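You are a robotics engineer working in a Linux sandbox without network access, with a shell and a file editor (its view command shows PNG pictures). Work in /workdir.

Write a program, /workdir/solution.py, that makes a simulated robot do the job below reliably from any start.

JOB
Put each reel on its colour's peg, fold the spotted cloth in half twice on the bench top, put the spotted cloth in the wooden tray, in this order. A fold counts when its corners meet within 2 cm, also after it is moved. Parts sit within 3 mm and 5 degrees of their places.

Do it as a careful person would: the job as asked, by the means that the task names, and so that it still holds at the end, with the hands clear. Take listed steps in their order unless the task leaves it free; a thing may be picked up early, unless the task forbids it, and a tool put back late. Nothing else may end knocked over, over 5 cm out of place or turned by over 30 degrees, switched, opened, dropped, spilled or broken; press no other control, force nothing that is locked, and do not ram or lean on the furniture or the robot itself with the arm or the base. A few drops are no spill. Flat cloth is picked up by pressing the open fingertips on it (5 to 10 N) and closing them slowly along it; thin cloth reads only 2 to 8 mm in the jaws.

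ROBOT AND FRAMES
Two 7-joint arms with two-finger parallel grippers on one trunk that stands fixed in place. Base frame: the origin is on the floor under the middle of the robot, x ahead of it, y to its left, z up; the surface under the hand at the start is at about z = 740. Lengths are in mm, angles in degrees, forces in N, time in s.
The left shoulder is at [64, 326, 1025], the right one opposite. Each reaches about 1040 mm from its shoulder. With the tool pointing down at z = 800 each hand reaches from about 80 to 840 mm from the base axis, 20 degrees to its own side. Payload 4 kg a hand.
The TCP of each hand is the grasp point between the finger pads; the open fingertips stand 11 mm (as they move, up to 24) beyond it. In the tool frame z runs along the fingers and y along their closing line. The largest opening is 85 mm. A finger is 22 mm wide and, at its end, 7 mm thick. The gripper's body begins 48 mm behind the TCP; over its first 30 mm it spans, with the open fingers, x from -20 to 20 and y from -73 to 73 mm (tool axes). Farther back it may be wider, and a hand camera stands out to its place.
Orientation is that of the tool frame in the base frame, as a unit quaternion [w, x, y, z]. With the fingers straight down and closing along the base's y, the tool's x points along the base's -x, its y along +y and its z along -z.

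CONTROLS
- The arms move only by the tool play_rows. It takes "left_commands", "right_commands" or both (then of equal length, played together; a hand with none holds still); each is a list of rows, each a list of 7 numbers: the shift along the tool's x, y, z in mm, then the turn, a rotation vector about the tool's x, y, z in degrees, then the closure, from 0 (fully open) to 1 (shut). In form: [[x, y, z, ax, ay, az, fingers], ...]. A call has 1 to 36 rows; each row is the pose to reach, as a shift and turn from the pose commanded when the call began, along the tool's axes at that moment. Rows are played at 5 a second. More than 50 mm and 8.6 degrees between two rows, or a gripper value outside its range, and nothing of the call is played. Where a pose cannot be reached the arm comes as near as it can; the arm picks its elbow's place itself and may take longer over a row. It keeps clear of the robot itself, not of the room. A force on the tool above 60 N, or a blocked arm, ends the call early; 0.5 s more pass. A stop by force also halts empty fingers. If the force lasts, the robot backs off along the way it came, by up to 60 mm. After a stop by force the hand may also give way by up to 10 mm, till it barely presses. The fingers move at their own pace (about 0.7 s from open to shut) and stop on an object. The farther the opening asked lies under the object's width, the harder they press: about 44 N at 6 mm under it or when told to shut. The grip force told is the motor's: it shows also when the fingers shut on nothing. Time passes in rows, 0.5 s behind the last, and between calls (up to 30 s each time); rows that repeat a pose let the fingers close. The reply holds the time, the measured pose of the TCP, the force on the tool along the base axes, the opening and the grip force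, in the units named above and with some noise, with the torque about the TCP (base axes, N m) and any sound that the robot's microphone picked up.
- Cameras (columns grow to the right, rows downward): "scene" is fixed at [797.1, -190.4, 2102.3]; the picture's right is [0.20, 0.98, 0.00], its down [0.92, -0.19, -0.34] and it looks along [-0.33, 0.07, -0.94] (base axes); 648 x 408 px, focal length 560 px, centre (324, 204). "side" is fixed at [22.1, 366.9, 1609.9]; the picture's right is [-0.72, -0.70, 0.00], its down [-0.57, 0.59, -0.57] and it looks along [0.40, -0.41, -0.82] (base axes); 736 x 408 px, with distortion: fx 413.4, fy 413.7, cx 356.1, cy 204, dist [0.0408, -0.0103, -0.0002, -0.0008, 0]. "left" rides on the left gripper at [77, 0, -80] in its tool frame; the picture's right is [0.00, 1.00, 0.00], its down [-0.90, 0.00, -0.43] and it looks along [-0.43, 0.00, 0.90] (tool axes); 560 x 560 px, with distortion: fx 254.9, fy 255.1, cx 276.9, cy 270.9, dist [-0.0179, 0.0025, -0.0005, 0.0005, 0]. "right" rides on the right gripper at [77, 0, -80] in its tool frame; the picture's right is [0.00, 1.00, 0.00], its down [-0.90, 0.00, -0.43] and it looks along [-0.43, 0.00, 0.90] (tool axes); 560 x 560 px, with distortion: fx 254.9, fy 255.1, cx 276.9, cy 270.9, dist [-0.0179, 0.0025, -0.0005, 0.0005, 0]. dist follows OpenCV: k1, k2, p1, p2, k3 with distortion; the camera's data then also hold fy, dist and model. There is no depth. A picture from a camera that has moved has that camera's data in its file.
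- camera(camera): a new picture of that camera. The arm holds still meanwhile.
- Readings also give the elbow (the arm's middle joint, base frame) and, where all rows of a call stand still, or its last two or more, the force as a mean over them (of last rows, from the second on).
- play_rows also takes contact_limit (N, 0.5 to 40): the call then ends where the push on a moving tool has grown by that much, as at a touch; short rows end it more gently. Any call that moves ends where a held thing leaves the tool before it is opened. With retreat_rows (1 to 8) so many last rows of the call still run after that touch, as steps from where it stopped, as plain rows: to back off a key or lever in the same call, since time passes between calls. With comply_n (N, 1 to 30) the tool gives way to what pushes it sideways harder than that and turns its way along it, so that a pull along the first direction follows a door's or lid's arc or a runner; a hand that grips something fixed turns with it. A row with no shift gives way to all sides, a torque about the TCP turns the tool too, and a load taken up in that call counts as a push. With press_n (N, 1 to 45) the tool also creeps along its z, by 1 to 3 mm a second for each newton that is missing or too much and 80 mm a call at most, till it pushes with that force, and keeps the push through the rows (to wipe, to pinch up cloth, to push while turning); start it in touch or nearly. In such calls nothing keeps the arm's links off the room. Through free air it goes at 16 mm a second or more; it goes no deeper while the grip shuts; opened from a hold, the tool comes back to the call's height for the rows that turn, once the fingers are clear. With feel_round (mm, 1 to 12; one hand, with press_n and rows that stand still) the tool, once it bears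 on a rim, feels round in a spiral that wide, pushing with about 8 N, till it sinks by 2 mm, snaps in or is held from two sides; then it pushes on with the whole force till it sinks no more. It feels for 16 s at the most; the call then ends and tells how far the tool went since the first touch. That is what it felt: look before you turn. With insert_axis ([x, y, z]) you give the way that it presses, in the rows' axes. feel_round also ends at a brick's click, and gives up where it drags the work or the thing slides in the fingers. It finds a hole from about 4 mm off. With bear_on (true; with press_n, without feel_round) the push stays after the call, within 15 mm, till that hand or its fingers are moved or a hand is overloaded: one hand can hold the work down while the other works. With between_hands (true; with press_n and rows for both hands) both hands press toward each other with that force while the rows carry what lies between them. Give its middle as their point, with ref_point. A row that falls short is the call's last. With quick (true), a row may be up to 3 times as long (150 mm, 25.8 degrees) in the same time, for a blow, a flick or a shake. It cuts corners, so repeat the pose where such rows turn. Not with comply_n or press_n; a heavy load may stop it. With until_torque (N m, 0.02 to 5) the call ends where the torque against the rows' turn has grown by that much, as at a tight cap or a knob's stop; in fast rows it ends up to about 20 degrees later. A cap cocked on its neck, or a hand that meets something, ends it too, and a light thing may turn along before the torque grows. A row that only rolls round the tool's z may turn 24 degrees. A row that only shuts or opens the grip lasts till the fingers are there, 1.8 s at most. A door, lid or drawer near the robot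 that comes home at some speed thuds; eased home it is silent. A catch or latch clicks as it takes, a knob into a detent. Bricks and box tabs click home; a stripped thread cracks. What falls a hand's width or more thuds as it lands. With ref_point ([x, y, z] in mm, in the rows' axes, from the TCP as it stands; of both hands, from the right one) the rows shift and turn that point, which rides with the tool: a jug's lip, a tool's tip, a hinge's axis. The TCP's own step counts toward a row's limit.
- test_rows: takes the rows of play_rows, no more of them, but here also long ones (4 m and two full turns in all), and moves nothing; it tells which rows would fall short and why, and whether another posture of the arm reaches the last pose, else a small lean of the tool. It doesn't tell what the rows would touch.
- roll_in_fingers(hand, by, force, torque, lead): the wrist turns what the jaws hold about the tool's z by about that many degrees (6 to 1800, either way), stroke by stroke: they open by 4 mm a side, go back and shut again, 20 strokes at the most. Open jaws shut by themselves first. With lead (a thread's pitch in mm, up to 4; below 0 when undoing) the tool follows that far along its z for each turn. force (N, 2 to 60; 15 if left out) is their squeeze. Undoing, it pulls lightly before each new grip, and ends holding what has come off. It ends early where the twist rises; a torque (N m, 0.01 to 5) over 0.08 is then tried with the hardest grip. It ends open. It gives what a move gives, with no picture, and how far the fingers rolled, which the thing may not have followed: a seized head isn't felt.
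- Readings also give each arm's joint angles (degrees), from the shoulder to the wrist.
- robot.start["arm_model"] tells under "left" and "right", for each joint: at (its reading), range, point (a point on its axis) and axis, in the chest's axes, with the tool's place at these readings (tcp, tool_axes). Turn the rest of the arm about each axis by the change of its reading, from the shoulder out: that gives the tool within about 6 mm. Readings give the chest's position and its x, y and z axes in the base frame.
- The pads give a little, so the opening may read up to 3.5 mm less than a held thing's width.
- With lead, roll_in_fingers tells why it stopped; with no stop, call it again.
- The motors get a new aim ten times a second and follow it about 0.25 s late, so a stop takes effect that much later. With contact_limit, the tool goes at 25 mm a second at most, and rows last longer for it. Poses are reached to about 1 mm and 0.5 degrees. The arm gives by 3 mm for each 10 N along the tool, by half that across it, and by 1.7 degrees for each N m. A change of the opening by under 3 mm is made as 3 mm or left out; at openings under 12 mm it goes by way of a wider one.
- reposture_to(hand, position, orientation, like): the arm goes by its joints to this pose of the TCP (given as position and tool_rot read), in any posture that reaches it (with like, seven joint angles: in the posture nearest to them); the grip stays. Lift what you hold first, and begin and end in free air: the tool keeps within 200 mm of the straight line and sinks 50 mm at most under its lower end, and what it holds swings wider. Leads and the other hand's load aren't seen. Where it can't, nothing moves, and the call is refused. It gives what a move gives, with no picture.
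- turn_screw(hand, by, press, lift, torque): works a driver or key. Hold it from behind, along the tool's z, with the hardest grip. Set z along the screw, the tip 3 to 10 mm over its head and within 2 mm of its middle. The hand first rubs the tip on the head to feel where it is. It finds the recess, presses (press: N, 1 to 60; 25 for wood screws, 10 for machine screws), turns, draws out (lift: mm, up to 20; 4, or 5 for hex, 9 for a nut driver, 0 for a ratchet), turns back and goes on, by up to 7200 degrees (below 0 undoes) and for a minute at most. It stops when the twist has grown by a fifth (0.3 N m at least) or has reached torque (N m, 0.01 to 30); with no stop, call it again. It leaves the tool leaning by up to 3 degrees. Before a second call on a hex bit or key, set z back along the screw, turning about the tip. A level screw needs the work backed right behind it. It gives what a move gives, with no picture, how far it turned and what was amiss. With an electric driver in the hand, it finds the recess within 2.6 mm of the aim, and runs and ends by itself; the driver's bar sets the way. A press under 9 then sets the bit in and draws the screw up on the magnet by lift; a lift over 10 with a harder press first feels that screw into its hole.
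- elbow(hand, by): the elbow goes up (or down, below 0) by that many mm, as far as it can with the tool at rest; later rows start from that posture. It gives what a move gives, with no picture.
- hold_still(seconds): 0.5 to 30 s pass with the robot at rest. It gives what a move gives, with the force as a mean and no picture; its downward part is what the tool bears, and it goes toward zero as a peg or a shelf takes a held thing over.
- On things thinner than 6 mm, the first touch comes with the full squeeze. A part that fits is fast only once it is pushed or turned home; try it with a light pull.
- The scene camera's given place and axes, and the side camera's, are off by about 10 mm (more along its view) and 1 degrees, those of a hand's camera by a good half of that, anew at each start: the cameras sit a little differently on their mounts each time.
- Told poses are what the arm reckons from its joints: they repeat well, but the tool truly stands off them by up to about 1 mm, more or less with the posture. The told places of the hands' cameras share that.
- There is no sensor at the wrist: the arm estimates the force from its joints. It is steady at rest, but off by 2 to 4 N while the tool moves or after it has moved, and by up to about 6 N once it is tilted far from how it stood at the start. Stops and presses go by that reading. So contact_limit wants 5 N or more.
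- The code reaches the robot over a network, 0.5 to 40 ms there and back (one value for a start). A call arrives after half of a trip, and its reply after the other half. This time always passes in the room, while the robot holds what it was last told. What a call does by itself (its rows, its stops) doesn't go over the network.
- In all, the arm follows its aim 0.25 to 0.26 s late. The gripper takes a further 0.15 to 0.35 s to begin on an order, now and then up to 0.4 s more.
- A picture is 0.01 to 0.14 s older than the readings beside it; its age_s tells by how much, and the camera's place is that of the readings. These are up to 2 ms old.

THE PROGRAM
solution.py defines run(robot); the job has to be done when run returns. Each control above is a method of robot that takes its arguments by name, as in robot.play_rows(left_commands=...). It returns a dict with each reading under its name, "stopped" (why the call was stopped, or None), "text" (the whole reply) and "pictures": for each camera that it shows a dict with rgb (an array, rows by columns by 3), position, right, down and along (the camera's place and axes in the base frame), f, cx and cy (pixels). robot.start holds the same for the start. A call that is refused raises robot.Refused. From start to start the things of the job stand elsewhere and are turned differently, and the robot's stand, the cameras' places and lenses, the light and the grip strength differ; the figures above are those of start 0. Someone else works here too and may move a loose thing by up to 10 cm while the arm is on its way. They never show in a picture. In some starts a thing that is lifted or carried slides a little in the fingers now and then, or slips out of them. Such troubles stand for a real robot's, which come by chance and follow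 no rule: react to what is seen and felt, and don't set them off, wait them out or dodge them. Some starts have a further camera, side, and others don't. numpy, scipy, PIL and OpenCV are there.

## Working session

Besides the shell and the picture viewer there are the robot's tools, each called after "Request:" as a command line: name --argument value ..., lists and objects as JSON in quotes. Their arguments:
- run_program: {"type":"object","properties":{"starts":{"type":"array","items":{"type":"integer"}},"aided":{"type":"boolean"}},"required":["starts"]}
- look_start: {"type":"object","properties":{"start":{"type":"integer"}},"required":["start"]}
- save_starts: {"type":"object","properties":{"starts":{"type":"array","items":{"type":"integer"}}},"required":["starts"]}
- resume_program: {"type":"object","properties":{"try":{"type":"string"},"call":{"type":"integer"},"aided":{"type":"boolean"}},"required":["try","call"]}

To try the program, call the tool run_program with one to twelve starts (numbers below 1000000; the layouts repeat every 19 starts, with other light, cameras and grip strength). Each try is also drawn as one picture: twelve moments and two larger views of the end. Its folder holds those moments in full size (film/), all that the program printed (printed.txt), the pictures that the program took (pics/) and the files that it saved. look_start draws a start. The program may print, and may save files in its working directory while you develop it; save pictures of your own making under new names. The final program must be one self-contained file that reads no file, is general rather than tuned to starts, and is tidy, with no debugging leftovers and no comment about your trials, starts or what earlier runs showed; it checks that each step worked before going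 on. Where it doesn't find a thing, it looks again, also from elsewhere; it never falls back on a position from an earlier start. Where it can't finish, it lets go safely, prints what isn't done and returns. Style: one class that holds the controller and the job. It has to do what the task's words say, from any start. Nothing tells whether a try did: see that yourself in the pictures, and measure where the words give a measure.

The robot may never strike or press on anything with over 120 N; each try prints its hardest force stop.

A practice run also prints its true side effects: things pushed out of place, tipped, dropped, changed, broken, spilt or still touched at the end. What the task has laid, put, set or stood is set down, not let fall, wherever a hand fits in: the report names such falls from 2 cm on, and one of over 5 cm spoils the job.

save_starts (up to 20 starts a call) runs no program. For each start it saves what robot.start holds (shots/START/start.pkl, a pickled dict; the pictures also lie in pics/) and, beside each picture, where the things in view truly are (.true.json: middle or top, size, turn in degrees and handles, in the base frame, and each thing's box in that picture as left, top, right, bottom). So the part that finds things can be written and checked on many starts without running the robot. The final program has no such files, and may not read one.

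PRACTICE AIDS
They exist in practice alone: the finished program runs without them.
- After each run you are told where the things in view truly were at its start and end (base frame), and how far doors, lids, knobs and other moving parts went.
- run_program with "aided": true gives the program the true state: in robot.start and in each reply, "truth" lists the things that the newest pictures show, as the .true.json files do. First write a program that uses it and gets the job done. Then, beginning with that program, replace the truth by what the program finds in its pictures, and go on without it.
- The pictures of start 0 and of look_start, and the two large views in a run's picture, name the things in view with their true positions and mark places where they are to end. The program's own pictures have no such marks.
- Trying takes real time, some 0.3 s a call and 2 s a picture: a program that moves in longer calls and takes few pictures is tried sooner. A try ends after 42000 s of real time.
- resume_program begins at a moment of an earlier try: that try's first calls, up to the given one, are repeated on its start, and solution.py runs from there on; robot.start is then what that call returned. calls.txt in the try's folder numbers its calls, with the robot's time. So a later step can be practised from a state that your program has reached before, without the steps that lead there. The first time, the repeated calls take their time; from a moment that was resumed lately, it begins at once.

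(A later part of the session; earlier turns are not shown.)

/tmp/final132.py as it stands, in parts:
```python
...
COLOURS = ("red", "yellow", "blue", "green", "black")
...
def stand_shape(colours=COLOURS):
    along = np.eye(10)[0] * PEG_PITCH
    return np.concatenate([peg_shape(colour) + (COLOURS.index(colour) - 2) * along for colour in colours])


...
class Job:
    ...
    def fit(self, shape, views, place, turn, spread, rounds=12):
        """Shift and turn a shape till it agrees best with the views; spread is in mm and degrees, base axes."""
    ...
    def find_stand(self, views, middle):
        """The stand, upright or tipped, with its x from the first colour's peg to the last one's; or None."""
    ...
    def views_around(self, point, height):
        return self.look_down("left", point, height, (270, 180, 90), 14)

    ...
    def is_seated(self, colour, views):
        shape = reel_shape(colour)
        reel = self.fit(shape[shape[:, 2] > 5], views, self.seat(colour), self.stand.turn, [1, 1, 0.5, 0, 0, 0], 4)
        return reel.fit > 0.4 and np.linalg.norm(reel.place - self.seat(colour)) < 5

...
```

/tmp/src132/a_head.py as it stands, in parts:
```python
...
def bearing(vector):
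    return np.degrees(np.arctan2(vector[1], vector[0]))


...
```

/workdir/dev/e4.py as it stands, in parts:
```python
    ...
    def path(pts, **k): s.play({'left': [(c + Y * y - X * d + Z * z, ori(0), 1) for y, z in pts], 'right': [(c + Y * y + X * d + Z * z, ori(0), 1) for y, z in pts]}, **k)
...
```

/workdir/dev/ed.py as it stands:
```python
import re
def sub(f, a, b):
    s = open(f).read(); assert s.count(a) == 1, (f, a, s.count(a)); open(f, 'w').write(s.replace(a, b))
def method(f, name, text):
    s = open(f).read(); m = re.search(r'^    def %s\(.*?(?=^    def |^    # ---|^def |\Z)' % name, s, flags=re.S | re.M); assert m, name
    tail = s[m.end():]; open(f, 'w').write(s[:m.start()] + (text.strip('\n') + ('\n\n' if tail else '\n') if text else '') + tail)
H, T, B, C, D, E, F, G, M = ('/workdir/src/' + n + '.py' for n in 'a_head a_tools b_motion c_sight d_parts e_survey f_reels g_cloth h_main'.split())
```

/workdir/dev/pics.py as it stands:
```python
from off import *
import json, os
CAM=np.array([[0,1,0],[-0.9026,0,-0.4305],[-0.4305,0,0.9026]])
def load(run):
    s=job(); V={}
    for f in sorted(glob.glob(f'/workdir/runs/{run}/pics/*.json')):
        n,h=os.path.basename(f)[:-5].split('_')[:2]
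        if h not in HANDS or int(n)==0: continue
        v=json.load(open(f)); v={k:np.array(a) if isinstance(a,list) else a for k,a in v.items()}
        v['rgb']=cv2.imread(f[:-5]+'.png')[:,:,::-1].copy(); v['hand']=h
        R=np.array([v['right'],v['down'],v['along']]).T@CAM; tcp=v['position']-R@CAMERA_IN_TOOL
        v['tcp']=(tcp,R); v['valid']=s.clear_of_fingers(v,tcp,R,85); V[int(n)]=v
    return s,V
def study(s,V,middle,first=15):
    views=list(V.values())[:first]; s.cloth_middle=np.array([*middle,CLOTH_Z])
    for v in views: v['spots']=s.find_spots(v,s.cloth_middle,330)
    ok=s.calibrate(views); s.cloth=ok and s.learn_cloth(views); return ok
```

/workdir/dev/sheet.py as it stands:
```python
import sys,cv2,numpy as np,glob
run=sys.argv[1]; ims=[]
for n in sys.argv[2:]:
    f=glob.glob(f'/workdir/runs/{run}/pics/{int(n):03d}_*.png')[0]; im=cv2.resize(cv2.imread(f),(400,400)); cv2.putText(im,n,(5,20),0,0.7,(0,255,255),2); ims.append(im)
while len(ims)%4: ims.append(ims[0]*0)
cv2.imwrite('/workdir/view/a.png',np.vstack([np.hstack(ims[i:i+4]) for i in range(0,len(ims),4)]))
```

```bash
cd /workdir && cat > /tmp/e3.py <<'EOF'
import sys; sys.path.insert(0,'/workdir/dev')
from ed import *
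method(F,'refit_stand','')
method(F,'survey_stand','''
    def survey_stand(self):
        """Note the stand's pose and which reels sit on their pegs. Gives the views."""
        views = self.views_around(self.stand.place + 55 * Y, 250)
        fits = [self.fit(stand_shape(self.seated), views, guess.place, guess.turn, [2, 2, 2, 4, 1, 1], 16)
                for guess in (self.stand, self.find_stand(views, self.stand.place)) if guess]
        self.stand = max(fits, key=lambda stand: stand.score)
        self.seated = [colour for colour in COLOURS if self.is_seated(colour, views)]
        return views
''')
EOF
python3 /tmp/e3.py; OMP_NUM_THREADS=1 python3 dev/t_stand3.py > /tmp/o.txt; grep -c True /tmp/o.txt; grep -c False /tmp/o.txt; grep -A8 "== 219" /tmp/o.txt; python3 final.py; diff /tmp/final132.py solution.py; cp solution.py /tmp/final133.py
```

```text
45
0
== 219 yaw -0.3
74 0 | True [-7.9 28.9 10.8] [ 1.6  0.3 -22.9] 0.25 | True [-6.1 16.2 3.7] [ 1.4  0.3 -90.4] 0.63 | True [-4.7 17.4 -4.5] [ 4.1 -2.7 -56.5] 0.21
102 0 | True [-5.7 16.3 3.6] [ 1.4  0.6 -89.8] 0.63 | True [-5.7 16.3 3.6] [ 1.4  0.6 -89.8] 0.63 | True [-4.3 18.1 -6.9] [ 4.1 -3. -50.7] 0.20
124 0 | True [-3.9 -1.2 3.8] [ 1.4 0.1 -0.3] 0.81 | True [-4. -1.2 3.8] [ 1.4 0.1 -0.2] 0.81 | True [-3.6 -1.3 3.6] [ 1.3 0.3 -1.2] 0.61
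144 0 | True [-1.2 -1.3 -1.6] [-0.5 0.3 -0.3] 0.79 | True [-1.2 -1.3 -1.6] [-0.5 0.3 -0.3] 0.79 | True [-1.2 -1.1 -1.4] [-0.6 0.5 -0.6] 0.62
154 0 | True [-1.4 -1.2 -1.4] [-0.5 0.3 0.1] 0.79 | True [-1.4 -1.2 -1.4] [-0.5 0.3 0.1] 0.79 | True [-1.3 -1. -1.6] [-0.6 0.3 -2.5] 0.61
241 4 | True [ 0.3 -0.8 -2.2] [-0.3 0.2 0.2] 0.70 | True [ 0.3 -0.9 -2.2] [-0.3 0.2 0.1] 0.70 | True [ 0.5 -3.2 -2.4] [-0.3 -0.2 -3.3] 0.54
266 5 | True [ 0.4 -3.1 -2.3] [-0.2 0.1 -2.4] 0.69 | True [ 0.4 -3. -2.3] [-0.2 0.1 -2.3] 0.69 | True [ 0.4 -1.4 -2.2] [-0.2 0.3 -0.1] 0.64
== 220 yaw 0.9
unused set()
undefined {'goals'}
self? set() lines 1544
291,293c291,301
< def stand_shape(colours=COLOURS):
<     along = np.eye(10)[0] * PEG_PITCH
<     return np.concatenate([peg_shape(colour) + (COLOURS.index(colour) - 2) * along for colour in colours])
---
> def reel_top(colour):
>     """The part of a seated reel that its neighbours don't hide."""
>     shape = reel_shape(colour)
>     return shape[shape[:, 2] > 5]
> 
> 
> def stand_shape(seated):
>     """The row of pegs, some of them with their reels, from the middle of the middle disc."""
>     along, up = np.eye(10)[[0, 2]]
>     parts = [reel_top(colour) + up * REEL_LENGTH / 2 if colour in seated else peg_shape(colour) for colour in COLOURS]
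>     return np.concatenate([part + (k - 2) * PEG_PITCH * along for k, part in enumerate(parts)])
730c738
<         stand = self.best_fit(stand_shape(), views, guesses, [4, 4, 4, 6, 2, 2], keep=3)
---
>         stand = self.best_fit(stand_shape(self.seated), views, guesses, [4, 4, 4, 6, 2, 2], keep=3)
842,843c850
<         shape = reel_shape(colour)
<         reel = self.fit(shape[shape[:, 2] > 5], views, self.seat(colour), self.stand.turn, [1, 1, 0.5, 0, 0, 0], 4)
---
>         reel = self.fit(reel_top(colour), views, self.seat(colour), self.stand.turn, [1, 1, 0.5, 0, 0, 0], 4)
848a856,858
>         fits = [self.fit(stand_shape(self.seated), views, guess.place, guess.turn, [2, 2, 2, 4, 1, 1], 16)
>                 for guess in (self.stand, self.find_stand(views, self.stand.place)) if guess]
>         self.stand = max(fits, key=lambda stand: stand.score)
850,854d859
<         if not self.seated:
<             self.stand = self.find_stand(views, self.stand.place) or self.stand
<         empty = [colour for colour in COLOURS if colour not in self.seated]
<         if len(empty) > 2:
<             self.stand = self.fit(stand_shape(empty), views, self.stand.place, self.stand.turn, [2, 2, 2, 4, 1, 1], 16)
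```

```bash
cd /workdir && ls -d runs/1[2-3]*_start* | awk -F'start' '{ if ($2%19==10) print }'; cat > dev/t_stand4.py <<'EOF'
import sys; sys.path.insert(0,'/workdir/dev')
from pics import *
from multiprocessing import Pool
def one(run):
    s,V=load(run); study(s,V,(441,-107)); s.seated=[]; c=np.array([385,125,763.]); rng=np.random.default_rng(1)
    L=[v for k,v in V.items() if v['hand']=='left']; out=[run]
    tri=[i for i in range(len(L)-2) if all(abs(v['position'][2]-990)<3 for v in L[i:i+3]) and len({round(bearing(v['right'])/90)%4 for v in L[i:i+3]})==3][:2]
    for vs in [L[tri[0]-2:tri[0]]]+[L[i:i+3] for i in tri]:
        R=[s.find_stand(vs,c+[*rng.uniform(-20,20,2),0]) for _ in range(8)]
        out.append(' '.join(f"{r.turn.as_euler('ZYX',degrees=True)[2]:.0f}/{r.fit:.2f}" if r else 'None' for r in R))
    return '\n'.join(out)
with Pool(6) as p: print('\n'.join(p.map(one,sys.argv[1:])))
EOF
OMP_NUM_THREADS=1 python3 dev/t_stand4.py $(ls -d runs/1[2-3]*_start* | awk -F'start' '{ if ($2%19==10) print }' | xargs -n1 basename) 2>&1 | tail -30
```

```text
runs/123_start143
runs/127_start200
runs/128_start200
runs/132_start219
123_start143
-89/0.58 -89/0.58 -89/0.58 -89/0.58 -89/0.58 -89/0.58 -89/0.58 -89/0.58
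-78/0.50 -21/0.25 -70/0.41 -90/0.64 -90/0.64 -69/0.41 -90/0.64 -90/0.64
-90/0.64 -90/0.64 -85/0.55 -78/0.49 -23/0.26 -71/0.42 -61/0.34 -21/0.24
127_start200
-90/0.55 -90/0.55 -90/0.55 -90/0.56 -90/0.55 -90/0.55 -90/0.55 -90/0.55
-91/0.63 -20/0.23 -91/0.63 -91/0.63 -91/0.63 -20/0.23 -91/0.63 -91/0.63
-91/0.62 -91/0.62 -91/0.62 -20/0.23 -91/0.62 -20/0.23 -91/0.62 -91/0.62
128_start200
-90/0.55 -90/0.55 -90/0.55 -90/0.55 -90/0.55 -90/0.55 -90/0.55 -90/0.55
-90/0.62 -21/0.24 -90/0.62 -90/0.62 -90/0.62 -90/0.62 -90/0.62 -90/0.62
-90/0.63 -90/0.63 -90/0.63 -90/0.63 -77/0.46 -21/0.24 -67/0.33 -90/0.63
132_start219
-90/0.59 -90/0.59 -90/0.58 -90/0.59 -90/0.58 -90/0.59 -90/0.59 -90/0.59
-90/0.63 -23/0.25 -90/0.63 -90/0.63 -73/0.41 -90/0.63 -21/0.25 -66/0.33
-64/0.34 -61/0.31 -90/0.63 -67/0.38 -90/0.63 -90/0.63 -73/0.44 -66/0.37
```

Request:
run_program --starts '[221,222,223,224,225,226,227,238,232,229,235,239]'

```text
start 221: the program ran to its end; ended at 525 s after 343 calls; force stops 0; side effects: none; picture: runs/133_start221/film.png
truly, at the start (base frame, mm): red waxed thread reel middle [264.0, 166.0, 769.0], turned 9.0 degrees; yellow waxed thread reel middle [512.0, 160.0, 769.0], turned -104.0 degrees; blue waxed thread reel middle [276.0, 222.0, 769.0], turned 127.0 degrees; green waxed thread reel middle [414.0, 178.0, 769.0], turned 33.0 degrees; black waxed thread reel middle [387.0, 274.0, 754.0], turned -4.0 degrees; spotted cloth middle [454.0, -183.0, 741.0], its own corners [[326.0, 25.0, 741.0], [277.0, -335.0, 741.0], [574.0, -383.0, 741.0], [622.0, -24.0, 742.0]], 100% lying open; bench top top [585.0, -205.0, 740.0], turned -90.0 degrees; sewing tray top [357.0, -503.0, 745.0], turned -88.0 degrees; reel stand middle [385.0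, 110.0, 771.0], turned -90.0 degrees; reel board middle [385.0, 150.0, 747.0], turned -90.0 degrees
truly, at the end (base frame, mm): red waxed thread reel middle [285.0, 110.0, 783.0], turned 69.0 degrees; yellow waxed thread reel middle [334.0, 110.0, 783.0], turned -144.0 degrees; blue waxed thread reel middle [383.0, 110.0, 783.0], turned 128.0 degrees; green waxed thread reel middle [432.0, 110.0, 783.0], turned 22.0 degrees; black waxed thread reel middle [481.0, 110.0, 783.0], turned -55.0 degrees; spotted cloth middle [358.0, -508.0, 749.0], its own corners [[276.0, -420.0, 750.0], [279.0, -433.0, 753.0], [277.0, -432.0, 746.0], [282.0, -431.0, 748.0]], 27% lying open; bench top top [585.0, -205.0, 740.0], turned -90.0 degrees; sewing tray top [357.0, -503.0, 745.0], turned -88.0 degrees; wooden tray middle [357.0, -503.0, 752.0], turned -88.0 degrees; reel stand middle [383.0, 110.0, 771.0], turned -90.0 degrees; reel board middle [384.0, 150.0, 747.0], turned -90.0 degrees; teal t-shirt middle [579.0, -696.0, 772.0], its own corners (two of the hem, then the upper outer ends) [[492.0, -703.0, 742.0], [564.0, -691.0, 741.0], [624.0, -794.0, 741.0], [520.0, -620.0, 741.0]], the middle of its top edge [666.0, -719.0, 742.0], 21% lying open
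Done.

start 222: the program ran to its end; ended at 431 s after 309 calls; force stops 0; side effects: none; picture: runs/133_start222/film.png
truly, at the start (base frame, mm): red waxed thread reel middle [540.0, 95.0, 769.0], turned -34.0 degrees; yellow waxed thread reel middle [603.0, 95.0, 769.0], turned -90.0 degrees; blue waxed thread reel middle [367.0, 95.0, 769.0], turned -90.0 degrees; green waxed thread reel middle [442.0, 128.0, 769.0], turned 178.0 degrees; black waxed thread reel middle [644.0, 41.0, 760.0], turned 107.0 degrees; spotted cloth middle [553.0, -245.0, 741.0], its own corners [[476.0, -17.0, 758.0], [346.0, -352.0, 741.0], [623.0, -467.0, 741.0], [753.0, -130.0, 742.0]], 100% lying open; bench top top [685.0, -305.0, 740.0], turned -90.0 degrees; sewing tray top [441.0, -555.0, 745.0], turned -94.0 degrees; reel stand middle [485.0, 10.0, 771.0], turned -90.0 degrees; reel board middle [485.0, 50.0, 747.0], turned -90.0 degrees; wooden tray middle [441.0, -555.0, 752.0], turned -94.0 degrees
truly, at the end (base frame, mm): red waxed thread reel middle [387.0, 11.0, 783.0], turned -35.0 degrees; yellow waxed thread reel middle [436.0, 11.0, 783.0], turned -89.0 degrees; blue waxed thread reel middle [485.0, 11.0, 783.0], turned -90.0 degrees; green waxed thread reel middle [534.0, 11.0, 783.0], turned 178.0 degrees; black waxed thread reel middle [583.0, 11.0, 783.0], turned 105.0 degrees; spotted cloth middle [444.0, -556.0, 749.0], its own corners [[368.0, -463.0, 749.0], [372.0, -476.0, 752.0], [373.0, -471.0, 746.0], [376.0, -473.0, 748.0]], 27% lying open; bench top top [685.0, -305.0, 740.0], turned -90.0 degrees; sewing tray top [441.0, -555.0, 745.0], turned -94.0 degrees; wooden tray middle [441.0, -555.0, 752.0], turned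 -94.0 degrees; reel stand middle [485.0, 11.0, 771.0], turned -90.0 degrees; reel board middle [485.0, 50.0, 747.0], turned -90.0 degrees; teal t-shirt middle [679.0, -796.0, 772.0], its own corners (two of the hem, then the upper outer ends) [[592.0, -803.0, 742.0], [664.0, -791.0, 741.0], [725.0, -894.0, 741.0], [620.0, -720.0, 741.0]], the middle of its top edge [766.0, -819.0, 742.0], 21% lying open
Done.

start 223: the program ran to its end; ended at 1314 s after 1142 calls; force stops 0; side effects: reel blue on the floor; picture: runs/133_start223/film.png
truly, at the start (base frame, mm): red waxed thread reel middle [488.0, 164.0, 769.0], turned 33.0 degrees; yellow waxed thread reel middle [603.0, 145.0, 769.0], turned -90.0 degrees; blue waxed thread reel middle [302.0, 131.0, 755.0], turned -88.0 degrees; green waxed thread reel middle [426.0, 145.0, 769.0], turned -90.0 degrees; black waxed thread reel middle [544.0, 145.0, 769.0], turned -90.0 degrees; spotted cloth middle [497.0, -232.0, 742.0], its own corners [[409.0, -6.0, 741.0], [297.0, -350.0, 741.0], [575.0, -438.0, 752.0], [691.0, -107.0, 742.0]], 100% lying open; bench top top [685.0, -255.0, 740.0], turned -90.0 degrees; sewing tray top [494.0, -515.0, 745.0], turned -84.0 degrees; reel board middle [485.0, 100.0, 747.0], turned -90.0 degrees; reel stand middle [485.0, 60.0, 771.0], turned -90.0 degrees; wooden tray middle [494.0, -515.0, 752.0], turned -84.0 degrees
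truly, at the end (base frame, mm): red waxed thread reel middle [386.0, 61.0, 783.0], turned 33.0 degrees; yellow waxed thread reel middle [435.0, 60.0, 783.0], turned -90.0 degrees; blue waxed thread reel middle [685.0, 638.0, 15.0], turned -28.0 degrees; green waxed thread reel middle [533.0, 60.0, 783.0], turned -93.0 degrees; black waxed thread reel middle [583.0, 60.0, 783.0], turned -90.0 degrees; spotted cloth middle [497.0, -232.0, 742.0], its own corners [[409.0, -6.0, 741.0], [297.0, -350.0, 741.0], [575.0, -438.0, 752.0], [691.0, -107.0, 742.0]], 100% lying open; bench top top [685.0, -255.0, 740.0], turned -90.0 degrees; sewing tray top [494.0, -515.0, 745.0], turned -84.0 degrees; reel stand middle [484.0, 61.0, 771.0], turned -90.0 degrees; wooden tray middle [494.0, -515.0, 752.0], turned -84.0 degrees; reel board middle [485.0, 100.0, 747.0], turned -90.0 degrees; teal t-shirt middle [679.0, -746.0, 772.0], its own corners (two of the hem, then the upper outer ends) [[592.0, -753.0, 742.0], [664.0, -741.0, 741.0], [724.0, -844.0, 741.0], [620.0, -670.0, 741.0]], the middle of its top edge [766.0, -769.0, 742.0], 21% lying open
Trying again: the blue reel slipped out of the fingers.
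Trying again: the blue reel is nowhere to be seen.
Trying again: the blue reel is nowhere to be seen.
Trying again: the blue reel is nowhere to be seen.
Trying again: the blue reel is nowhere to be seen.
Trying again: the blue reel is nowhere to be seen.
Trying again: the blue reel is nowhere to be seen.
Trying again: the blue reel is nowhere to be seen.
Trying again: the blue reel is nowhere to be seen.
Trying again: the blue reel is nowhere to be seen.
Trying again: the blue reel is nowhere to be seen.
Trying again: the blue reel is nowhere to be seen.
Trying again: the blue reel is nowhere to be seen.
Trying again: the blue reel is nowhere to be seen.
Trying again: the blue reel is nowhere to be seen.
Trying again: the blue reel is nowhere to be seen.
Trying again: the blue reel is nowhere to be seen.
Trying again: the blue reel is nowhere to be seen.
Trying again: the blue reel is nowhere to be seen.
Stopped: not all reels are on their pegs. Not done: the reels on their pegs, the cloth folded twice, the cloth in the tray.

start 224: the program ran to its end; ended at 470 s after 335 calls; force stops 0; side effects: none; picture: runs/133_start224/film.png
truly, at the start (base frame, mm): red waxed thread reel middle [535.0, 245.0, 769.0], turned -90.0 degrees; yellow waxed thread reel middle [579.0, 317.0, 755.0], turned -11.0 degrees; blue waxed thread reel middle [427.0, 211.0, 769.0], turned -176.0 degrees; green waxed thread reel middle [480.0, 211.0, 769.0], turned 164.0 degrees; black waxed thread reel middle [666.0, 222.0, 769.0], turned -171.0 degrees; spotted cloth middle [588.0, -108.0, 741.0], its own corners [[496.0, 115.0, 751.0], [390.0, -228.0, 741.0], [673.0, -325.0, 741.0], [779.0, 21.0, 742.0]], 100% lying open; bench top top [735.0, -155.0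, 740.0], turned -90.0 degrees; sewing tray top [511.0, -425.0, 745.0], turned -93.0 degrees; reel board middle [535.0, 200.0, 747.0], turned -90.0 degrees; reel stand middle [535.0, 160.0, 771.0], turned -90.0 degrees; wooden tray middle [511.0, -425.0, 752.0], turned -93.0 degrees
truly, at the end (base frame, mm): red waxed thread reel middle [436.0, 160.0, 783.0], turned -90.0 degrees; yellow waxed thread reel middle [485.0, 160.0, 783.0], turned -1.0 degrees; blue waxed thread reel middle [534.0, 159.0, 783.0], turned -127.0 degrees; green waxed thread reel middle [583.0, 159.0, 783.0], turned -106.0 degrees; black waxed thread reel middle [633.0, 159.0, 783.0], turned -171.0 degrees; spotted cloth middle [516.0, -424.0, 749.0], its own corners [[442.0, -331.0, 750.0], [444.0, -343.0, 752.0], [444.0, -341.0, 746.0], [449.0, -342.0, 748.0]], 27% lying open; bench top top [735.0, -155.0, 740.0], turned -90.0 degrees; sewing tray top [511.0, -425.0, 745.0], turned -93.0 degrees; wooden tray middle [511.0, -425.0, 752.0], turned -93.0 degrees; reel stand middle [534.0, 159.0, 771.0], turned -90.0 degrees; reel board middle [534.0, 200.0, 747.0], turned -90.0 degrees; teal t-shirt middle [729.0, -646.0, 772.0], its own corners (two of the hem, then the upper outer ends) [[641.0, -654.0, 742.0], [714.0, -641.0, 741.0], [774.0, -744.0, 741.0], [670.0, -570.0, 741.0]], the middle of its top edge [816.0, -669.0, 742.0], 21% lying open
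Done.

start 225: the program ran to its end; ended at 653 s after 441 calls; force stops 0; side effects: none; picture: runs/133_start225/film.png
truly, at the start (base frame, mm): red waxed thread reel middle [348.0, 177.0, 769.0], turned -172.0 degrees; yellow waxed thread reel middle [553.0, 194.0, 769.0], turned -90.0 degrees; blue waxed thread reel middle [261.0, 112.0, 754.0], turned -81.0 degrees; green waxed thread reel middle [359.0, 271.0, 754.0], turned -21.0 degrees; black waxed thread reel middle [427.0, 198.0, 769.0], turned 152.0 degrees; spotted cloth middle [478.0, -113.0, 741.0], its own corners [[398.0, 112.0, 750.0], [274.0, -221.0, 741.0], [552.0, -334.0, 741.0], [675.0, 7.0, 742.0]], 100% lying open; bench top top [635.0, -205.0, 740.0], turned -90.0 degrees; sewing tray top [408.0, -497.0, 745.0], turned -89.0 degrees; reel stand middle [435.0, 105.0, 775.0], turned -90.0 degrees; reel board middle [435.0, 150.0, 747.0], turned -90.0 degrees; wooden tray middle [408.0, -497.0, 752.0], turned -89.0 degrees
truly, at the end (base frame, mm): red waxed thread reel middle [338.0, 113.0, 783.0], turned -163.0 degrees; yellow waxed thread reel middle [387.0, 113.0, 783.0], turned -90.0 degrees; blue waxed thread reel middle [437.0, 112.0, 783.0], turned -129.0 degrees; green waxed thread reel middle [486.0, 113.0, 783.0], turned 45.0 degrees; black waxed thread reel middle [534.0, 113.0, 783.0], turned 152.0 degrees; spotted cloth middle [409.0, -497.0, 750.0], its own corners [[330.0, -408.0, 749.0], [333.0, -420.0, 752.0], [331.0, -417.0, 746.0], [338.0, -418.0, 748.0]], 27% lying open; bench top top [635.0, -205.0, 740.0], turned -90.0 degrees; sewing tray top [408.0, -497.0, 745.0], turned -89.0 degrees; wooden tray middle [408.0, -497.0, 752.0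], turned -89.0 degrees; reel stand middle [436.0, 113.0, 771.0], turned -90.0 degrees; reel board middle [436.0, 153.0, 747.0], turned -90.0 degrees; teal t-shirt middle [629.0, -696.0, 772.0], its own corners (two of the hem, then the upper outer ends) [[541.0, -704.0, 742.0], [614.0, -691.0, 741.0], [674.0, -794.0, 741.0], [570.0, -620.0, 741.0]], the middle of its top edge [716.0, -719.0, 742.0], 21% lying open
Trying again: the hand met something on its way down.
Trying again: no room for the hand.
Trying again: the blue reel was stopped on its way (out of reach).
Done.

start 226: the program ran to its end; ended at 511 s after 350 calls; force stops 0; side effects: none; picture: runs/133_start226/film.png
truly, at the start (base frame, mm): red waxed thread reel middle [691.0, 1.0, 760.0], turned 29.0 degrees; yellow waxed thread reel middle [698.0, 137.0, 754.0], turned 93.0 degrees; blue waxed thread reel middle [401.0, 176.0, 769.0], turned -104.0 degrees; green waxed thread reel middle [451.0, 117.0, 769.0], turned 136.0 degrees; black waxed thread reel middle [468.0, 211.0, 754.0], turned 176.0 degrees; spotted cloth middle [559.0, -215.0, 741.0], its own corners [[484.0, 15.0, 750.0], [352.0, -320.0, 741.0], [628.0, -437.0, 741.0], [759.0, -100.0, 742.0]], 100% lying open; bench top top [735.0, -255.0, 740.0], turned -90.0 degrees; sewing tray top [507.0, -560.0, 745.0], turned -87.0 degrees; reel stand middle [535.0, 60.0, 771.0], turned -90.0 degrees; reel board middle [535.0, 100.0, 747.0], turned -90.0 degrees
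truly, at the end (base frame, mm): red waxed thread reel middle [437.0, 60.0, 783.0], turned 29.0 degrees; yellow waxed thread reel middle [486.0, 61.0, 783.0], turned 56.0 degrees; blue waxed thread reel middle [535.0, 60.0, 783.0], turned -104.0 degrees; green waxed thread reel middle [584.0, 60.0, 783.0], turned -154.0 degrees; black waxed thread reel middle [633.0, 60.0, 783.0], turned 96.0 degrees; spotted cloth middle [511.0, -563.0, 749.0], its own corners [[427.0, -477.0, 750.0], [431.0, -489.0, 752.0], [430.0, -488.0, 746.0], [434.0, -488.0, 748.0]], 27% lying open; bench top top [735.0, -255.0, 740.0], turned -90.0 degrees; sewing tray top [507.0, -560.0, 745.0], turned -87.0 degrees; wooden tray middle [507.0, -560.0, 752.0], turned -87.0 degrees; reel stand middle [535.0, 60.0, 771.0], turned -90.0 degrees; reel board middle [535.0, 100.0, 747.0], turned -90.0 degrees; teal t-shirt middle [729.0, -746.0, 772.0], its own corners (two of the hem, then the upper outer ends) [[642.0, -753.0, 742.0], [714.0, -741.0, 741.0], [774.0, -844.0, 741.0], [670.0, -670.0, 741.0]], the middle of its top edge [816.0, -769.0, 742.0], 21% lying open
Done.

start 227: the program ran to its end; ended at 533 s after 390 calls; force stops 0; side effects: none; picture: runs/133_start227/film.png
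truly, at the start (base frame, mm): red waxed thread reel middle [535.0, 95.0, 769.0], turned -90.0 degrees; yellow waxed thread reel middle [538.0, 173.0, 754.0], turned -1.0 degrees; blue waxed thread reel middle [379.0, 146.0, 760.0], turned 69.0 degrees; green waxed thread reel middle [647.0, 77.0, 769.0], turned -173.0 degrees; black waxed thread reel middle [459.0, 117.0, 769.0], turned -6.0 degrees; spotted cloth middle [526.0, -290.0, 742.0], its own corners [[465.0, -55.0, 741.0], [313.0, -384.0, 740.0], [586.0, -471.0, 795.0], [733.0, -188.0, 742.0]], 100% lying open; bench top top [735.0, -305.0, 740.0], turned -90.0 degrees; sewing tray top [497.0, -576.0, 745.0], turned -95.0 degrees; reel stand middle [535.0, 10.0, 771.0], turned -90.0 degrees; reel board middle [535.0, 50.0, 747.0], turned -90.0 degrees; wooden tray middle [497.0, -576.0, 752.0], turned -95.0 degrees
truly, at the end (base frame, mm): red waxed thread reel middle [437.0, 9.0, 783.0], turned -90.0 degrees; yellow waxed thread reel middle [485.0, 10.0, 783.0], turned -24.0 degrees; blue waxed thread reel middle [535.0, 9.0, 783.0], turned 70.0 degrees; green waxed thread reel middle [584.0, 9.0, 783.0], turned -170.0 degrees; black waxed thread reel middle [633.0, 9.0, 783.0], turned -11.0 degrees; spotted cloth middle [492.0, -581.0, 750.0], its own corners [[407.0, -497.0, 749.0], [409.0, -512.0, 753.0], [414.0, -502.0, 746.0], [419.0, -503.0, 748.0]], 27% lying open; bench top top [735.0, -305.0, 740.0], turned -90.0 degrees; sewing tray top [497.0, -576.0, 745.0], turned -95.0 degrees; wooden tray middle [497.0, -576.0, 752.0], turned -95.0 degrees; reel stand middle [535.0, 10.0, 771.0], turned -90.0 degrees; reel board middle [535.0, 50.0, 747.0], turned -90.0 degrees; teal t-shirt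 middle [729.0, -796.0, 772.0], its own corners (two of the hem, then the upper outer ends) [[642.0, -803.0, 742.0], [714.0, -791.0, 741.0], [775.0, -894.0, 741.0], [670.0, -720.0, 741.0]], the middle of its top edge [816.0, -819.0, 742.0], 21% lying open
Done.

start 238: the program ran to its end; ended at 1004 s after 742 calls; force stops 0; side effects: none; picture: runs/133_start238/film.png
truly, at the start (base frame, mm): red waxed thread reel middle [391.0, 276.0, 754.0], turned -5.0 degrees; yellow waxed thread reel middle [325.0, 230.0, 769.0], turned -177.0 degrees; blue waxed thread reel middle [234.0, 246.0, 760.0], turned 47.0 degrees; green waxed thread reel middle [544.0, 140.0, 760.0], turned -27.0 degrees; black waxed thread reel middle [471.0, 189.0, 769.0], turned -109.0 degrees; spotted cloth middle [442.0, -106.0, 741.0], its own corners [[332.0, 105.0, 754.0], [253.0, -240.0, 741.0], [544.0, -316.0, 741.0], [621.0, 38.0, 742.0]], 100% lying open; bench top top [585.0, -205.0, 740.0], turned -90.0 degrees; sewing tray top [333.0, -463.0, 745.0], turned -89.0 degrees; reel stand middle [384.0, 134.0, 769.0], turned 91.0 degrees; reel board middle [385.0, 150.0, 747.0], turned -90.0 degrees; wooden tray middle [333.0, -463.0, 752.0], turned -89.0 degrees
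truly, at the end (base frame, mm): red waxed thread reel middle [282.0, 22.0, 774.0], turned -159.0 degrees; yellow waxed thread reel middle [330.0, 27.0, 774.0], turned -165.0 degrees; blue waxed thread reel middle [379.0, 32.0, 774.0], turned 51.0 degrees; green waxed thread reel middle [428.0, 37.0, 774.0], turned -19.0 degrees; black waxed thread reel middle [477.0, 43.0, 774.0], turned -95.0 degrees; spotted cloth middle [334.0, -472.0, 749.0], its own corners [[252.0, -385.0, 747.0], [252.0, -399.0, 754.0], [255.0, -395.0, 746.0], [262.0, -395.0, 748.0]], 27% lying open; bench top top [585.0, -205.0, 740.0], turned -90.0 degrees; sewing tray top [333.0, -463.0, 745.0], turned -89.0 degrees; wooden tray middle [333.0, -463.0, 752.0], turned -89.0 degrees; reel stand middle [379.0, 32.0, 762.0], turned -84.0 degrees; reel board middle [385.0, 150.0, 747.0], turned -90.0 degrees; teal t-shirt middle [579.0, -696.0, 772.0], its own corners (two of the hem, then the upper outer ends) [[492.0, -703.0, 742.0], [564.0, -691.0, 741.0], [624.0, -794.0, 741.0], [520.0, -620.0, 741.0]], the middle of its top edge [666.0, -719.0, 742.0], 21% lying open
Trying again: the yellow reel does not go onto its peg.
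Trying again: the red reel slipped out of the fingers.
Done.

start 232: the program ran to its end; ended at 788 s after 562 calls; force stops 0; side effects: none; picture: runs/133_start232/film.png
truly, at the start (base frame, mm): red waxed thread reel middle [382.0, 173.0, 769.0], turned 170.0 degrees; yellow waxed thread reel middle [562.0, 138.0, 754.0], turned 92.0 degrees; blue waxed thread reel middle [313.0, 222.0, 754.0], turned 1.0 degrees; green waxed thread reel middle [332.0, 139.0, 769.0], turned 77.0 degrees; black waxed thread reel middle [225.0, 161.0, 760.0], turned 166.0 degrees; spotted cloth middle [420.0, -163.0, 741.0], its own corners [[348.0, 64.0, 750.0], [211.0, -265.0, 741.0], [486.0, -387.0, 741.0], [620.0, -51.0, 742.0]], 100% lying open; bench top top [585.0, -255.0, 740.0], turned -90.0 degrees; sewing tray top [352.0, -515.0, 745.0], turned -89.0 degrees; reel stand middle [385.0, 57.0, 775.0], turned -89.0 degrees; reel board middle [385.0, 100.0, 747.0], turned -90.0 degrees; wooden tray middle [352.0, -515.0, 752.0], turned -89.0 degrees
truly, at the end (base frame, mm): red waxed thread reel middle [287.0, 58.0, 783.0], turned 166.0 degrees; yellow waxed thread reel middle [336.0, 59.0, 783.0], turned 46.0 degrees; blue waxed thread reel middle [385.0, 60.0, 783.0], turned 87.0 degrees; green waxed thread reel middle [433.0, 61.0, 783.0], turned 89.0 degrees; black waxed thread reel middle [483.0, 63.0, 783.0], turned 86.0 degrees; spotted cloth middle [347.0, -516.0, 750.0], its own corners [[263.0, -432.0, 748.0], [267.0, -446.0, 752.0], [262.0, -444.0, 746.0], [267.0, -442.0, 747.0]], 28% lying open; bench top top [585.0, -255.0, 740.0], turned -90.0 degrees; sewing tray top [352.0, -515.0, 745.0], turned -89.0 degrees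; wooden tray middle [352.0, -515.0, 752.0], turned -89.0 degrees; reel stand middle [385.0, 60.0, 771.0], turned -89.0 degrees; reel board middle [383.0, 101.0, 747.0], turned -89.0 degrees; teal t-shirt middle [579.0, -746.0, 772.0], its own corners (two of the hem, then the upper outer ends) [[492.0, -753.0, 742.0], [564.0, -741.0, 741.0], [624.0, -844.0, 741.0], [520.0, -670.0, 741.0]], the middle of its top edge [666.0, -769.0, 742.0], 21% lying open
Trying again: the black reel slipped out of the fingers.
Trying again: the red reel does not go onto its peg.
Done.

start 229: the program ran to its end; ended at 549 s after 390 calls; force stops 0; side effects: none; picture: runs/133_start229/film.png
truly, at the start (base frame, mm): red waxed thread reel middle [313.0, 4.0, 754.0], turned -89.0 degrees; yellow waxed thread reel middle [478.0, 118.0, 769.0], turned -160.0 degrees; blue waxed thread reel middle [329.0, 127.0, 760.0], turned -171.0 degrees; green waxed thread reel middle [423.0, 154.0, 764.0], turned 129.0 degrees; black waxed thread reel middle [534.0, 74.0, 769.0], turned -113.0 degrees; spotted cloth middle [568.0, -244.0, 741.0], its own corners [[479.0, -20.0, 757.0], [368.0, -361.0, 741.0], [650.0, -462.0, 741.0], [761.0, -118.0, 742.0]], 100% lying open; bench top top [685.0, -305.0, 740.0], turned -90.0 degrees; sewing tray top [491.0, -572.0, 745.0], turned -90.0 degrees; reel stand middle [485.0, 10.0, 771.0], turned -90.0 degrees; reel board middle [485.0, 50.0, 747.0], turned -90.0 degrees; wooden tray middle [491.0, -572.0, 752.0], turned -90.0 degrees
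truly, at the end (base frame, mm): red waxed thread reel middle [386.0, 11.0, 783.0], turned -15.0 degrees; yellow waxed thread reel middle [435.0, 11.0, 783.0], turned -160.0 degrees; blue waxed thread reel middle [484.0, 10.0, 783.0], turned -165.0 degrees; green waxed thread reel middle [534.0, 11.0, 783.0], turned 133.0 degrees; black waxed thread reel middle [582.0, 11.0, 783.0], turned -73.0 degrees; spotted cloth middle [495.0, -572.0, 750.0], its own corners [[415.0, -484.0, 749.0], [419.0, -492.0, 752.0], [415.0, -495.0, 746.0], [426.0, -492.0, 748.0]], 27% lying open; bench top top [685.0, -305.0, 740.0], turned -90.0 degrees; sewing tray top [491.0, -572.0, 745.0], turned -90.0 degrees; wooden tray middle [491.0, -572.0, 752.0], turned -90.0 degrees; reel stand middle [484.0, 11.0, 771.0], turned -90.0 degrees; reel board middle [484.0, 50.0, 747.0], turned -90.0 degrees; teal t-shirt middle [679.0, -796.0, 772.0], its own corners (two of the hem, then the upper outer ends) [[592.0, -803.0, 742.0], [664.0, -791.0, 741.0], [725.0, -894.0, 741.0], [620.0, -720.0, 741.0]], the middle of its top edge [766.0, -819.0, 742.0], 21% lying open
Done.

start 235: the program ran to its end; ended at 521 s after 358 calls; force stops 0; side effects: none; picture: runs/133_start235/film.png
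truly, at the start (base frame, mm): red waxed thread reel middle [440.0, 265.0, 754.0], turned -6.0 degrees; yellow waxed thread reel middle [528.0, 189.0, 769.0], turned -165.0 degrees; blue waxed thread reel middle [279.0, 239.0, 760.0], turned 156.0 degrees; green waxed thread reel middle [380.0, 263.0, 754.0], turned 176.0 degrees; black waxed thread reel middle [426.0, 162.0, 769.0], turned 82.0 degrees; spotted cloth middle [489.0, -204.0, 744.0], its own corners [[398.0, 21.0, 741.0], [292.0, -326.0, 742.0], [571.0, -411.0, 746.0], [681.0, -77.0, 742.0]], 100% lying open; bench top top [635.0, -205.0, 740.0], turned -90.0 degrees; sewing tray top [470.0, -455.0, 745.0], turned -87.0 degrees; reel stand middle [435.0, 110.0, 771.0], turned -90.0 degrees; reel board middle [435.0, 150.0, 747.0], turned -90.0 degrees; wooden tray middle [470.0, -455.0, 752.0], turned -87.0 degrees
truly, at the end (base frame, mm): red waxed thread reel middle [337.0, 111.0, 783.0], turned -55.0 degrees; yellow waxed thread reel middle [385.0, 112.0, 783.0], turned -164.0 degrees; blue waxed thread reel middle [435.0, 112.0, 783.0], turned 157.0 degrees; green waxed thread reel middle [483.0, 112.0, 783.0], turned 127.0 degrees; black waxed thread reel middle [533.0, 112.0, 783.0], turned 164.0 degrees; spotted cloth middle [461.0, -460.0, 750.0], its own corners [[373.0, -381.0, 749.0], [376.0, -396.0, 752.0], [371.0, -392.0, 746.0], [378.0, -391.0, 748.0]], 27% lying open; bench top top [635.0, -205.0, 740.0], turned -90.0 degrees; sewing tray top [470.0, -455.0, 745.0], turned -87.0 degrees; wooden tray middle [470.0, -455.0, 752.0], turned -87.0 degrees; reel stand middle [435.0, 111.0, 771.0], turned -90.0 degrees; reel board middle [435.0, 151.0, 747.0], turned -90.0 degrees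; teal t-shirt middle [629.0, -696.0, 772.0], its own corners (two of the hem, then the upper outer ends) [[542.0, -703.0, 742.0], [614.0, -691.0, 741.0], [674.0, -794.0, 741.0], [570.0, -620.0, 741.0]], the middle of its top edge [716.0, -719.0, 742.0], 21% lying open
Done.

start 239: the program ran to its end; ended at 751 s after 526 calls; force stops 0; side effects: none; picture: runs/133_start239/film.png
truly, at the start (base frame, mm): red waxed thread reel middle [594.0, 208.0, 760.0], turned -68.0 degrees; yellow waxed thread reel middle [595.0, 116.0, 760.0], turned -104.0 degrees; blue waxed thread reel middle [256.0, 176.0, 754.0], turned -81.0 degrees; green waxed thread reel middle [276.0, 131.0, 760.0], turned -98.0 degrees; black waxed thread reel middle [451.0, 188.0, 769.0], turned -44.0 degrees; spotted cloth middle [455.0, -145.0, 741.0], its own corners [[301.0, 44.0, 741.0], [300.0, -319.0, 741.0], [600.0, -327.0, 741.0], [601.0, 35.0, 742.0]], 100% lying open; bench top top [635.0, -205.0, 740.0], turned -90.0 degrees; sewing tray top [405.0, -511.0, 745.0], turned -89.0 degrees; reel stand middle [435.0, 110.0, 771.0], turned -90.0 degrees; reel board middle [435.0, 150.0, 747.0], turned -90.0 degrees; wooden tray middle [405.0, -511.0, 752.0], turned -89.0 degrees
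truly, at the end (base frame, mm): red waxed thread reel middle [336.0, 109.0, 783.0], turned -69.0 degrees; yellow waxed thread reel middle [385.0, 108.0, 783.0], turned -105.0 degrees; blue waxed thread reel middle [434.0, 108.0, 783.0], turned -95.0 degrees; green waxed thread reel middle [483.0, 108.0, 783.0], turned -69.0 degrees; black waxed thread reel middle [532.0, 108.0, 783.0], turned -127.0 degrees; spotted cloth middle [408.0, -516.0, 749.0], its own corners [[322.0, -433.0, 750.0], [324.0, -446.0, 753.0], [327.0, -443.0, 746.0], [331.0, -443.0, 748.0]], 27% lying open; bench top top [635.0, -205.0, 740.0], turned -90.0 degrees; sewing tray top [405.0, -511.0, 745.0], turned -89.0 degrees; wooden tray middle [405.0, -511.0, 752.0], turned -89.0 degrees; reel stand middle [434.0, 109.0, 771.0], turned -90.0 degrees; reel board middle [435.0, 149.0, 747.0], turned -90.0 degrees; teal t-shirt middle [629.0, -696.0, 772.0], its own corners (two of the hem, then the upper outer ends) [[542.0, -703.0, 742.0], [614.0, -691.0, 741.0], [674.0, -794.0, 741.0], [570.0, -620.0, 741.0]], the middle of its top edge [716.0, -719.0, 742.0], 21% lying open
Trying again: no room for the hand.
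Trying again: the black reel is not where it was seen.
Trying again: the black reel is not where it was seen.
Trying again: the black reel is not where it was seen.
Trying again: the black reel was missed.
Trying again: the black reel is not where it was seen.
Done.
```

```bash
cd /workdir && cmp solution.py /tmp/final133.py && echo same; grep camera runs/133_start238/calls.txt | awk '{printf "%s:%s ", $1, $2}' | cut -c1-1300; echo; ls runs/133_start238/pics | grep png | sed 's/_left.png/l/; s/_right.png/r/' | tr '\n' ' '
```

```text
same
9:14.7 12:17.4 15:19.4 18:22.0 21:24.3 24:26.8 27:29.5 30:32.3 36:41.9 39:43.9 42:46.6 45:48.8 48:51.3 51:53.9 54:56.6 57:62.2 60:66.8 63:70.0 66:73.6 69:77.2 88:108.4 91:112.0 94:115.6 107:138.0 110:141.5 113:145.1 123:164.4 126:168.0 129:171.6 139:190.2 142:193.8 145:197.4 155:216.3 158:219.9 161:223.4 165:234.1 180:254.5 195:276.6 306:394.2 309:397.8 312:401.4 316:408.9 331:432.0 345:452.3 359:474.3 362:477.9 365:481.5 369:488.6 477:601.1 480:604.7 483:608.3 498:627.9 501:631.4 504:635.0 509:645.1 522:663.1 525:666.7 528:670.3 532:677.0 545:693.6 548:697.2 551:700.8 555:707.8 559:712.4 562:715.9 565:719.5 569:724.7 583:747.3 586:750.8 589:754.4 598:767.0 601:770.6 603:775.4 604:775.5 625:823.3 628:827.8 637:847.5 649:866.7 652:870.3 658:875.6 661:879.2 664:882.9 667:886.4 669:890.7 685:923.5 688:927.1 691:930.8 694:934.4 699:945.0 708:956.0 711:959.5 733:994.4 736:998.0 739:1000.5 742:1004.1 

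000l 000r 000_scene.png 000_side.png 011r 014r 018r 021r 024r 028r 031r 035r 042l 046l 049l 052l 056l 059l 063l 067l 070l 074l 078l 081l 106l 109l 113l 129l 132l 135l 147l 150l 154l 165l 169l 172l 184l 187l 190l 195l 211l 228l 346l 349l 352l 356l 372l 387l 402l 405l 408l 413l 525l 528l 531l 546l 549l 553l 558l 571l 574l 578l 582l 595l 598l 601l 606l 610l 613l 616l 620l 635l 638l 641l 650r 653r 655l 656r 678r 681r 691r 703r 706r 713r 716r 719r 722r 724r 741r 744r 747r 750r 755l 764r 767r 790r 793r 796r 799r 
```

View /workdir/runs/133_start238/film.png

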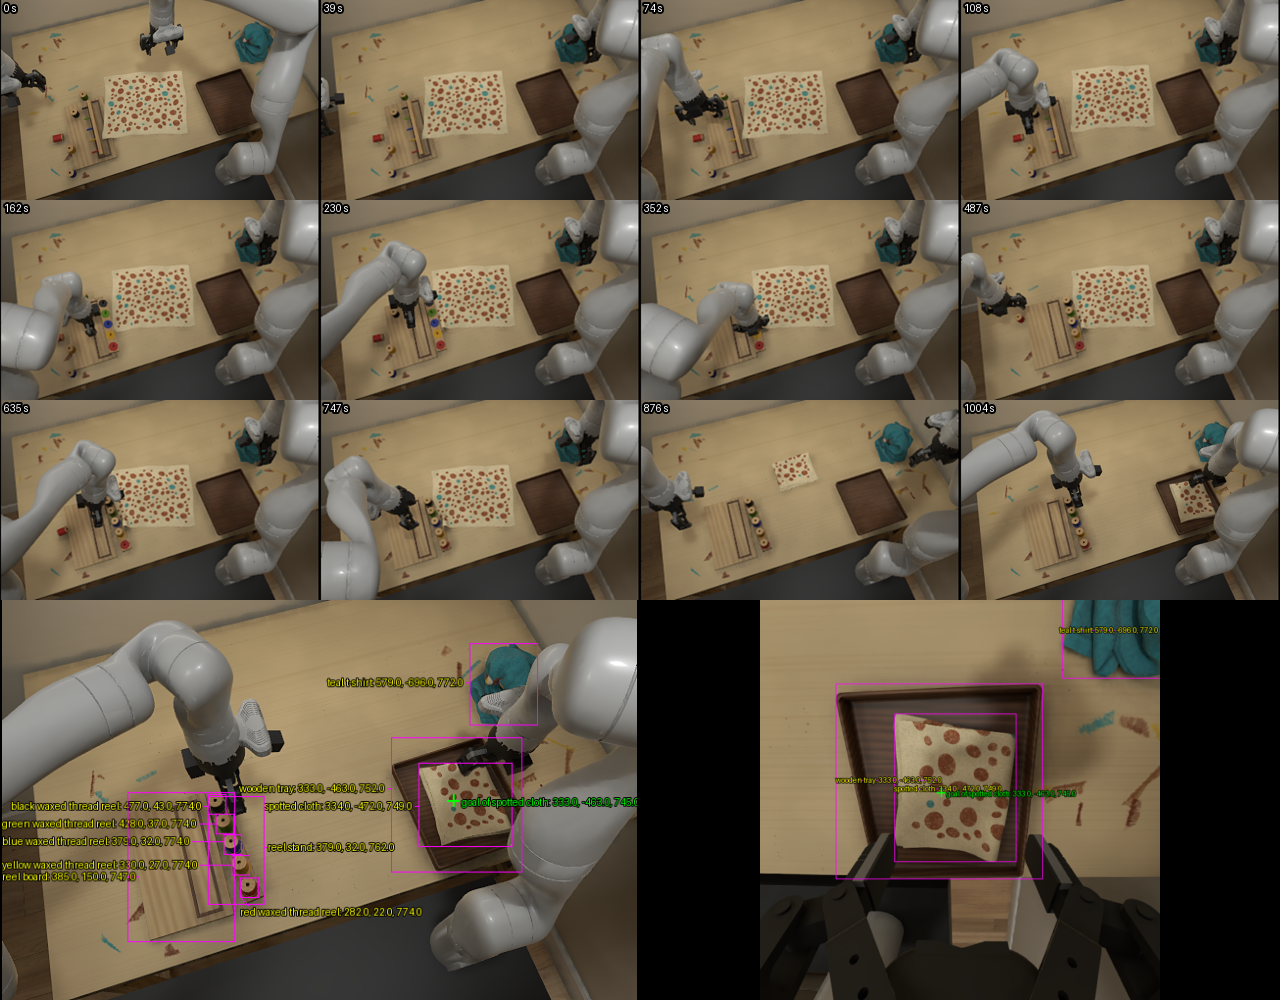

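```bash
cd /workdir && python3 dev/sheet.py 133_start238 106 109 113 129 132 135 147 150 154 165 169 184; sed -n 94,155p runs/133_start238/calls.txt | awk '{printf "%s:%s%s ", $1, $2, substr($4,1,1)}'; echo;  sed -n 86,145p runs/132_start219/calls.txt | awk '{printf "%s:%s%s ", $1, $2, substr($4,1,1)}'
```

```text
94:115.6c 95:119.6p 96:120.7p 97:122.9p 98:124.3p 99:126.6p 100:129.9p 101:131.2p 102:132.9p 103:134.3p 104:135.0p 105:135.0t 106:137.9p 107:138.0c 108:138.0t 109:141.5p 110:141.5c 111:141.6t 112:145.1p 113:145.1c 114:153.3p 115:154.9p 116:156.1p 117:158.3p 118:160.6p 119:162.1p 120:162.8p 121:162.9t 122:164.4p 123:164.4c 124:164.4t 125:168.0p 126:168.0c 127:168.0t 128:171.6p 129:171.6c 130:179.1p 131:180.3p 132:181.4p 133:183.6p 134:186.4p 135:187.9p 136:188.7p 137:188.7t 138:190.2p 139:190.2c 140:190.2t 141:193.8p 142:193.8c 143:193.8t 144:197.3p 145:197.4c 146:205.2p 147:206.8p 148:208.0p 149:210.2p 150:212.5p 151:214.0p 152:214.7p 153:214.8t 154:216.3p 155:216.3c 
86:101.2t 87:104.7p 88:104.8c 89:104.8t 90:108.3p 91:108.4c 92:111.2p 93:112.3p 94:114.5p 95:116.0p 96:121.9p 97:123.8p 98:125.1p 99:126.4p 100:127.2p 101:127.2t 102:130.1p 103:130.2c 104:130.2t 105:133.7p 106:133.8c 107:133.8t 108:137.3p 109:137.4c 110:142.3p 111:143.4p 112:145.6p 113:147.6p 114:164.7p 115:166.5p 116:167.8p 117:168.5p 118:168.6t 119:172.1p 120:172.1c 121:172.2t 122:175.7p 123:175.7c 124:175.8t 125:179.3p 126:179.3c 127:180.8t 128:182.0p 129:182.0c 130:182.0t 131:185.6p 132:185.6c 133:185.6t 134:189.2p 135:189.2c 136:193.1t 137:196.4p 138:197.5p 139:197.6c 140:198.8p 141:201.0p 142:201.9p 143:202.0t 144:204.9p 145:205.9p 
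```

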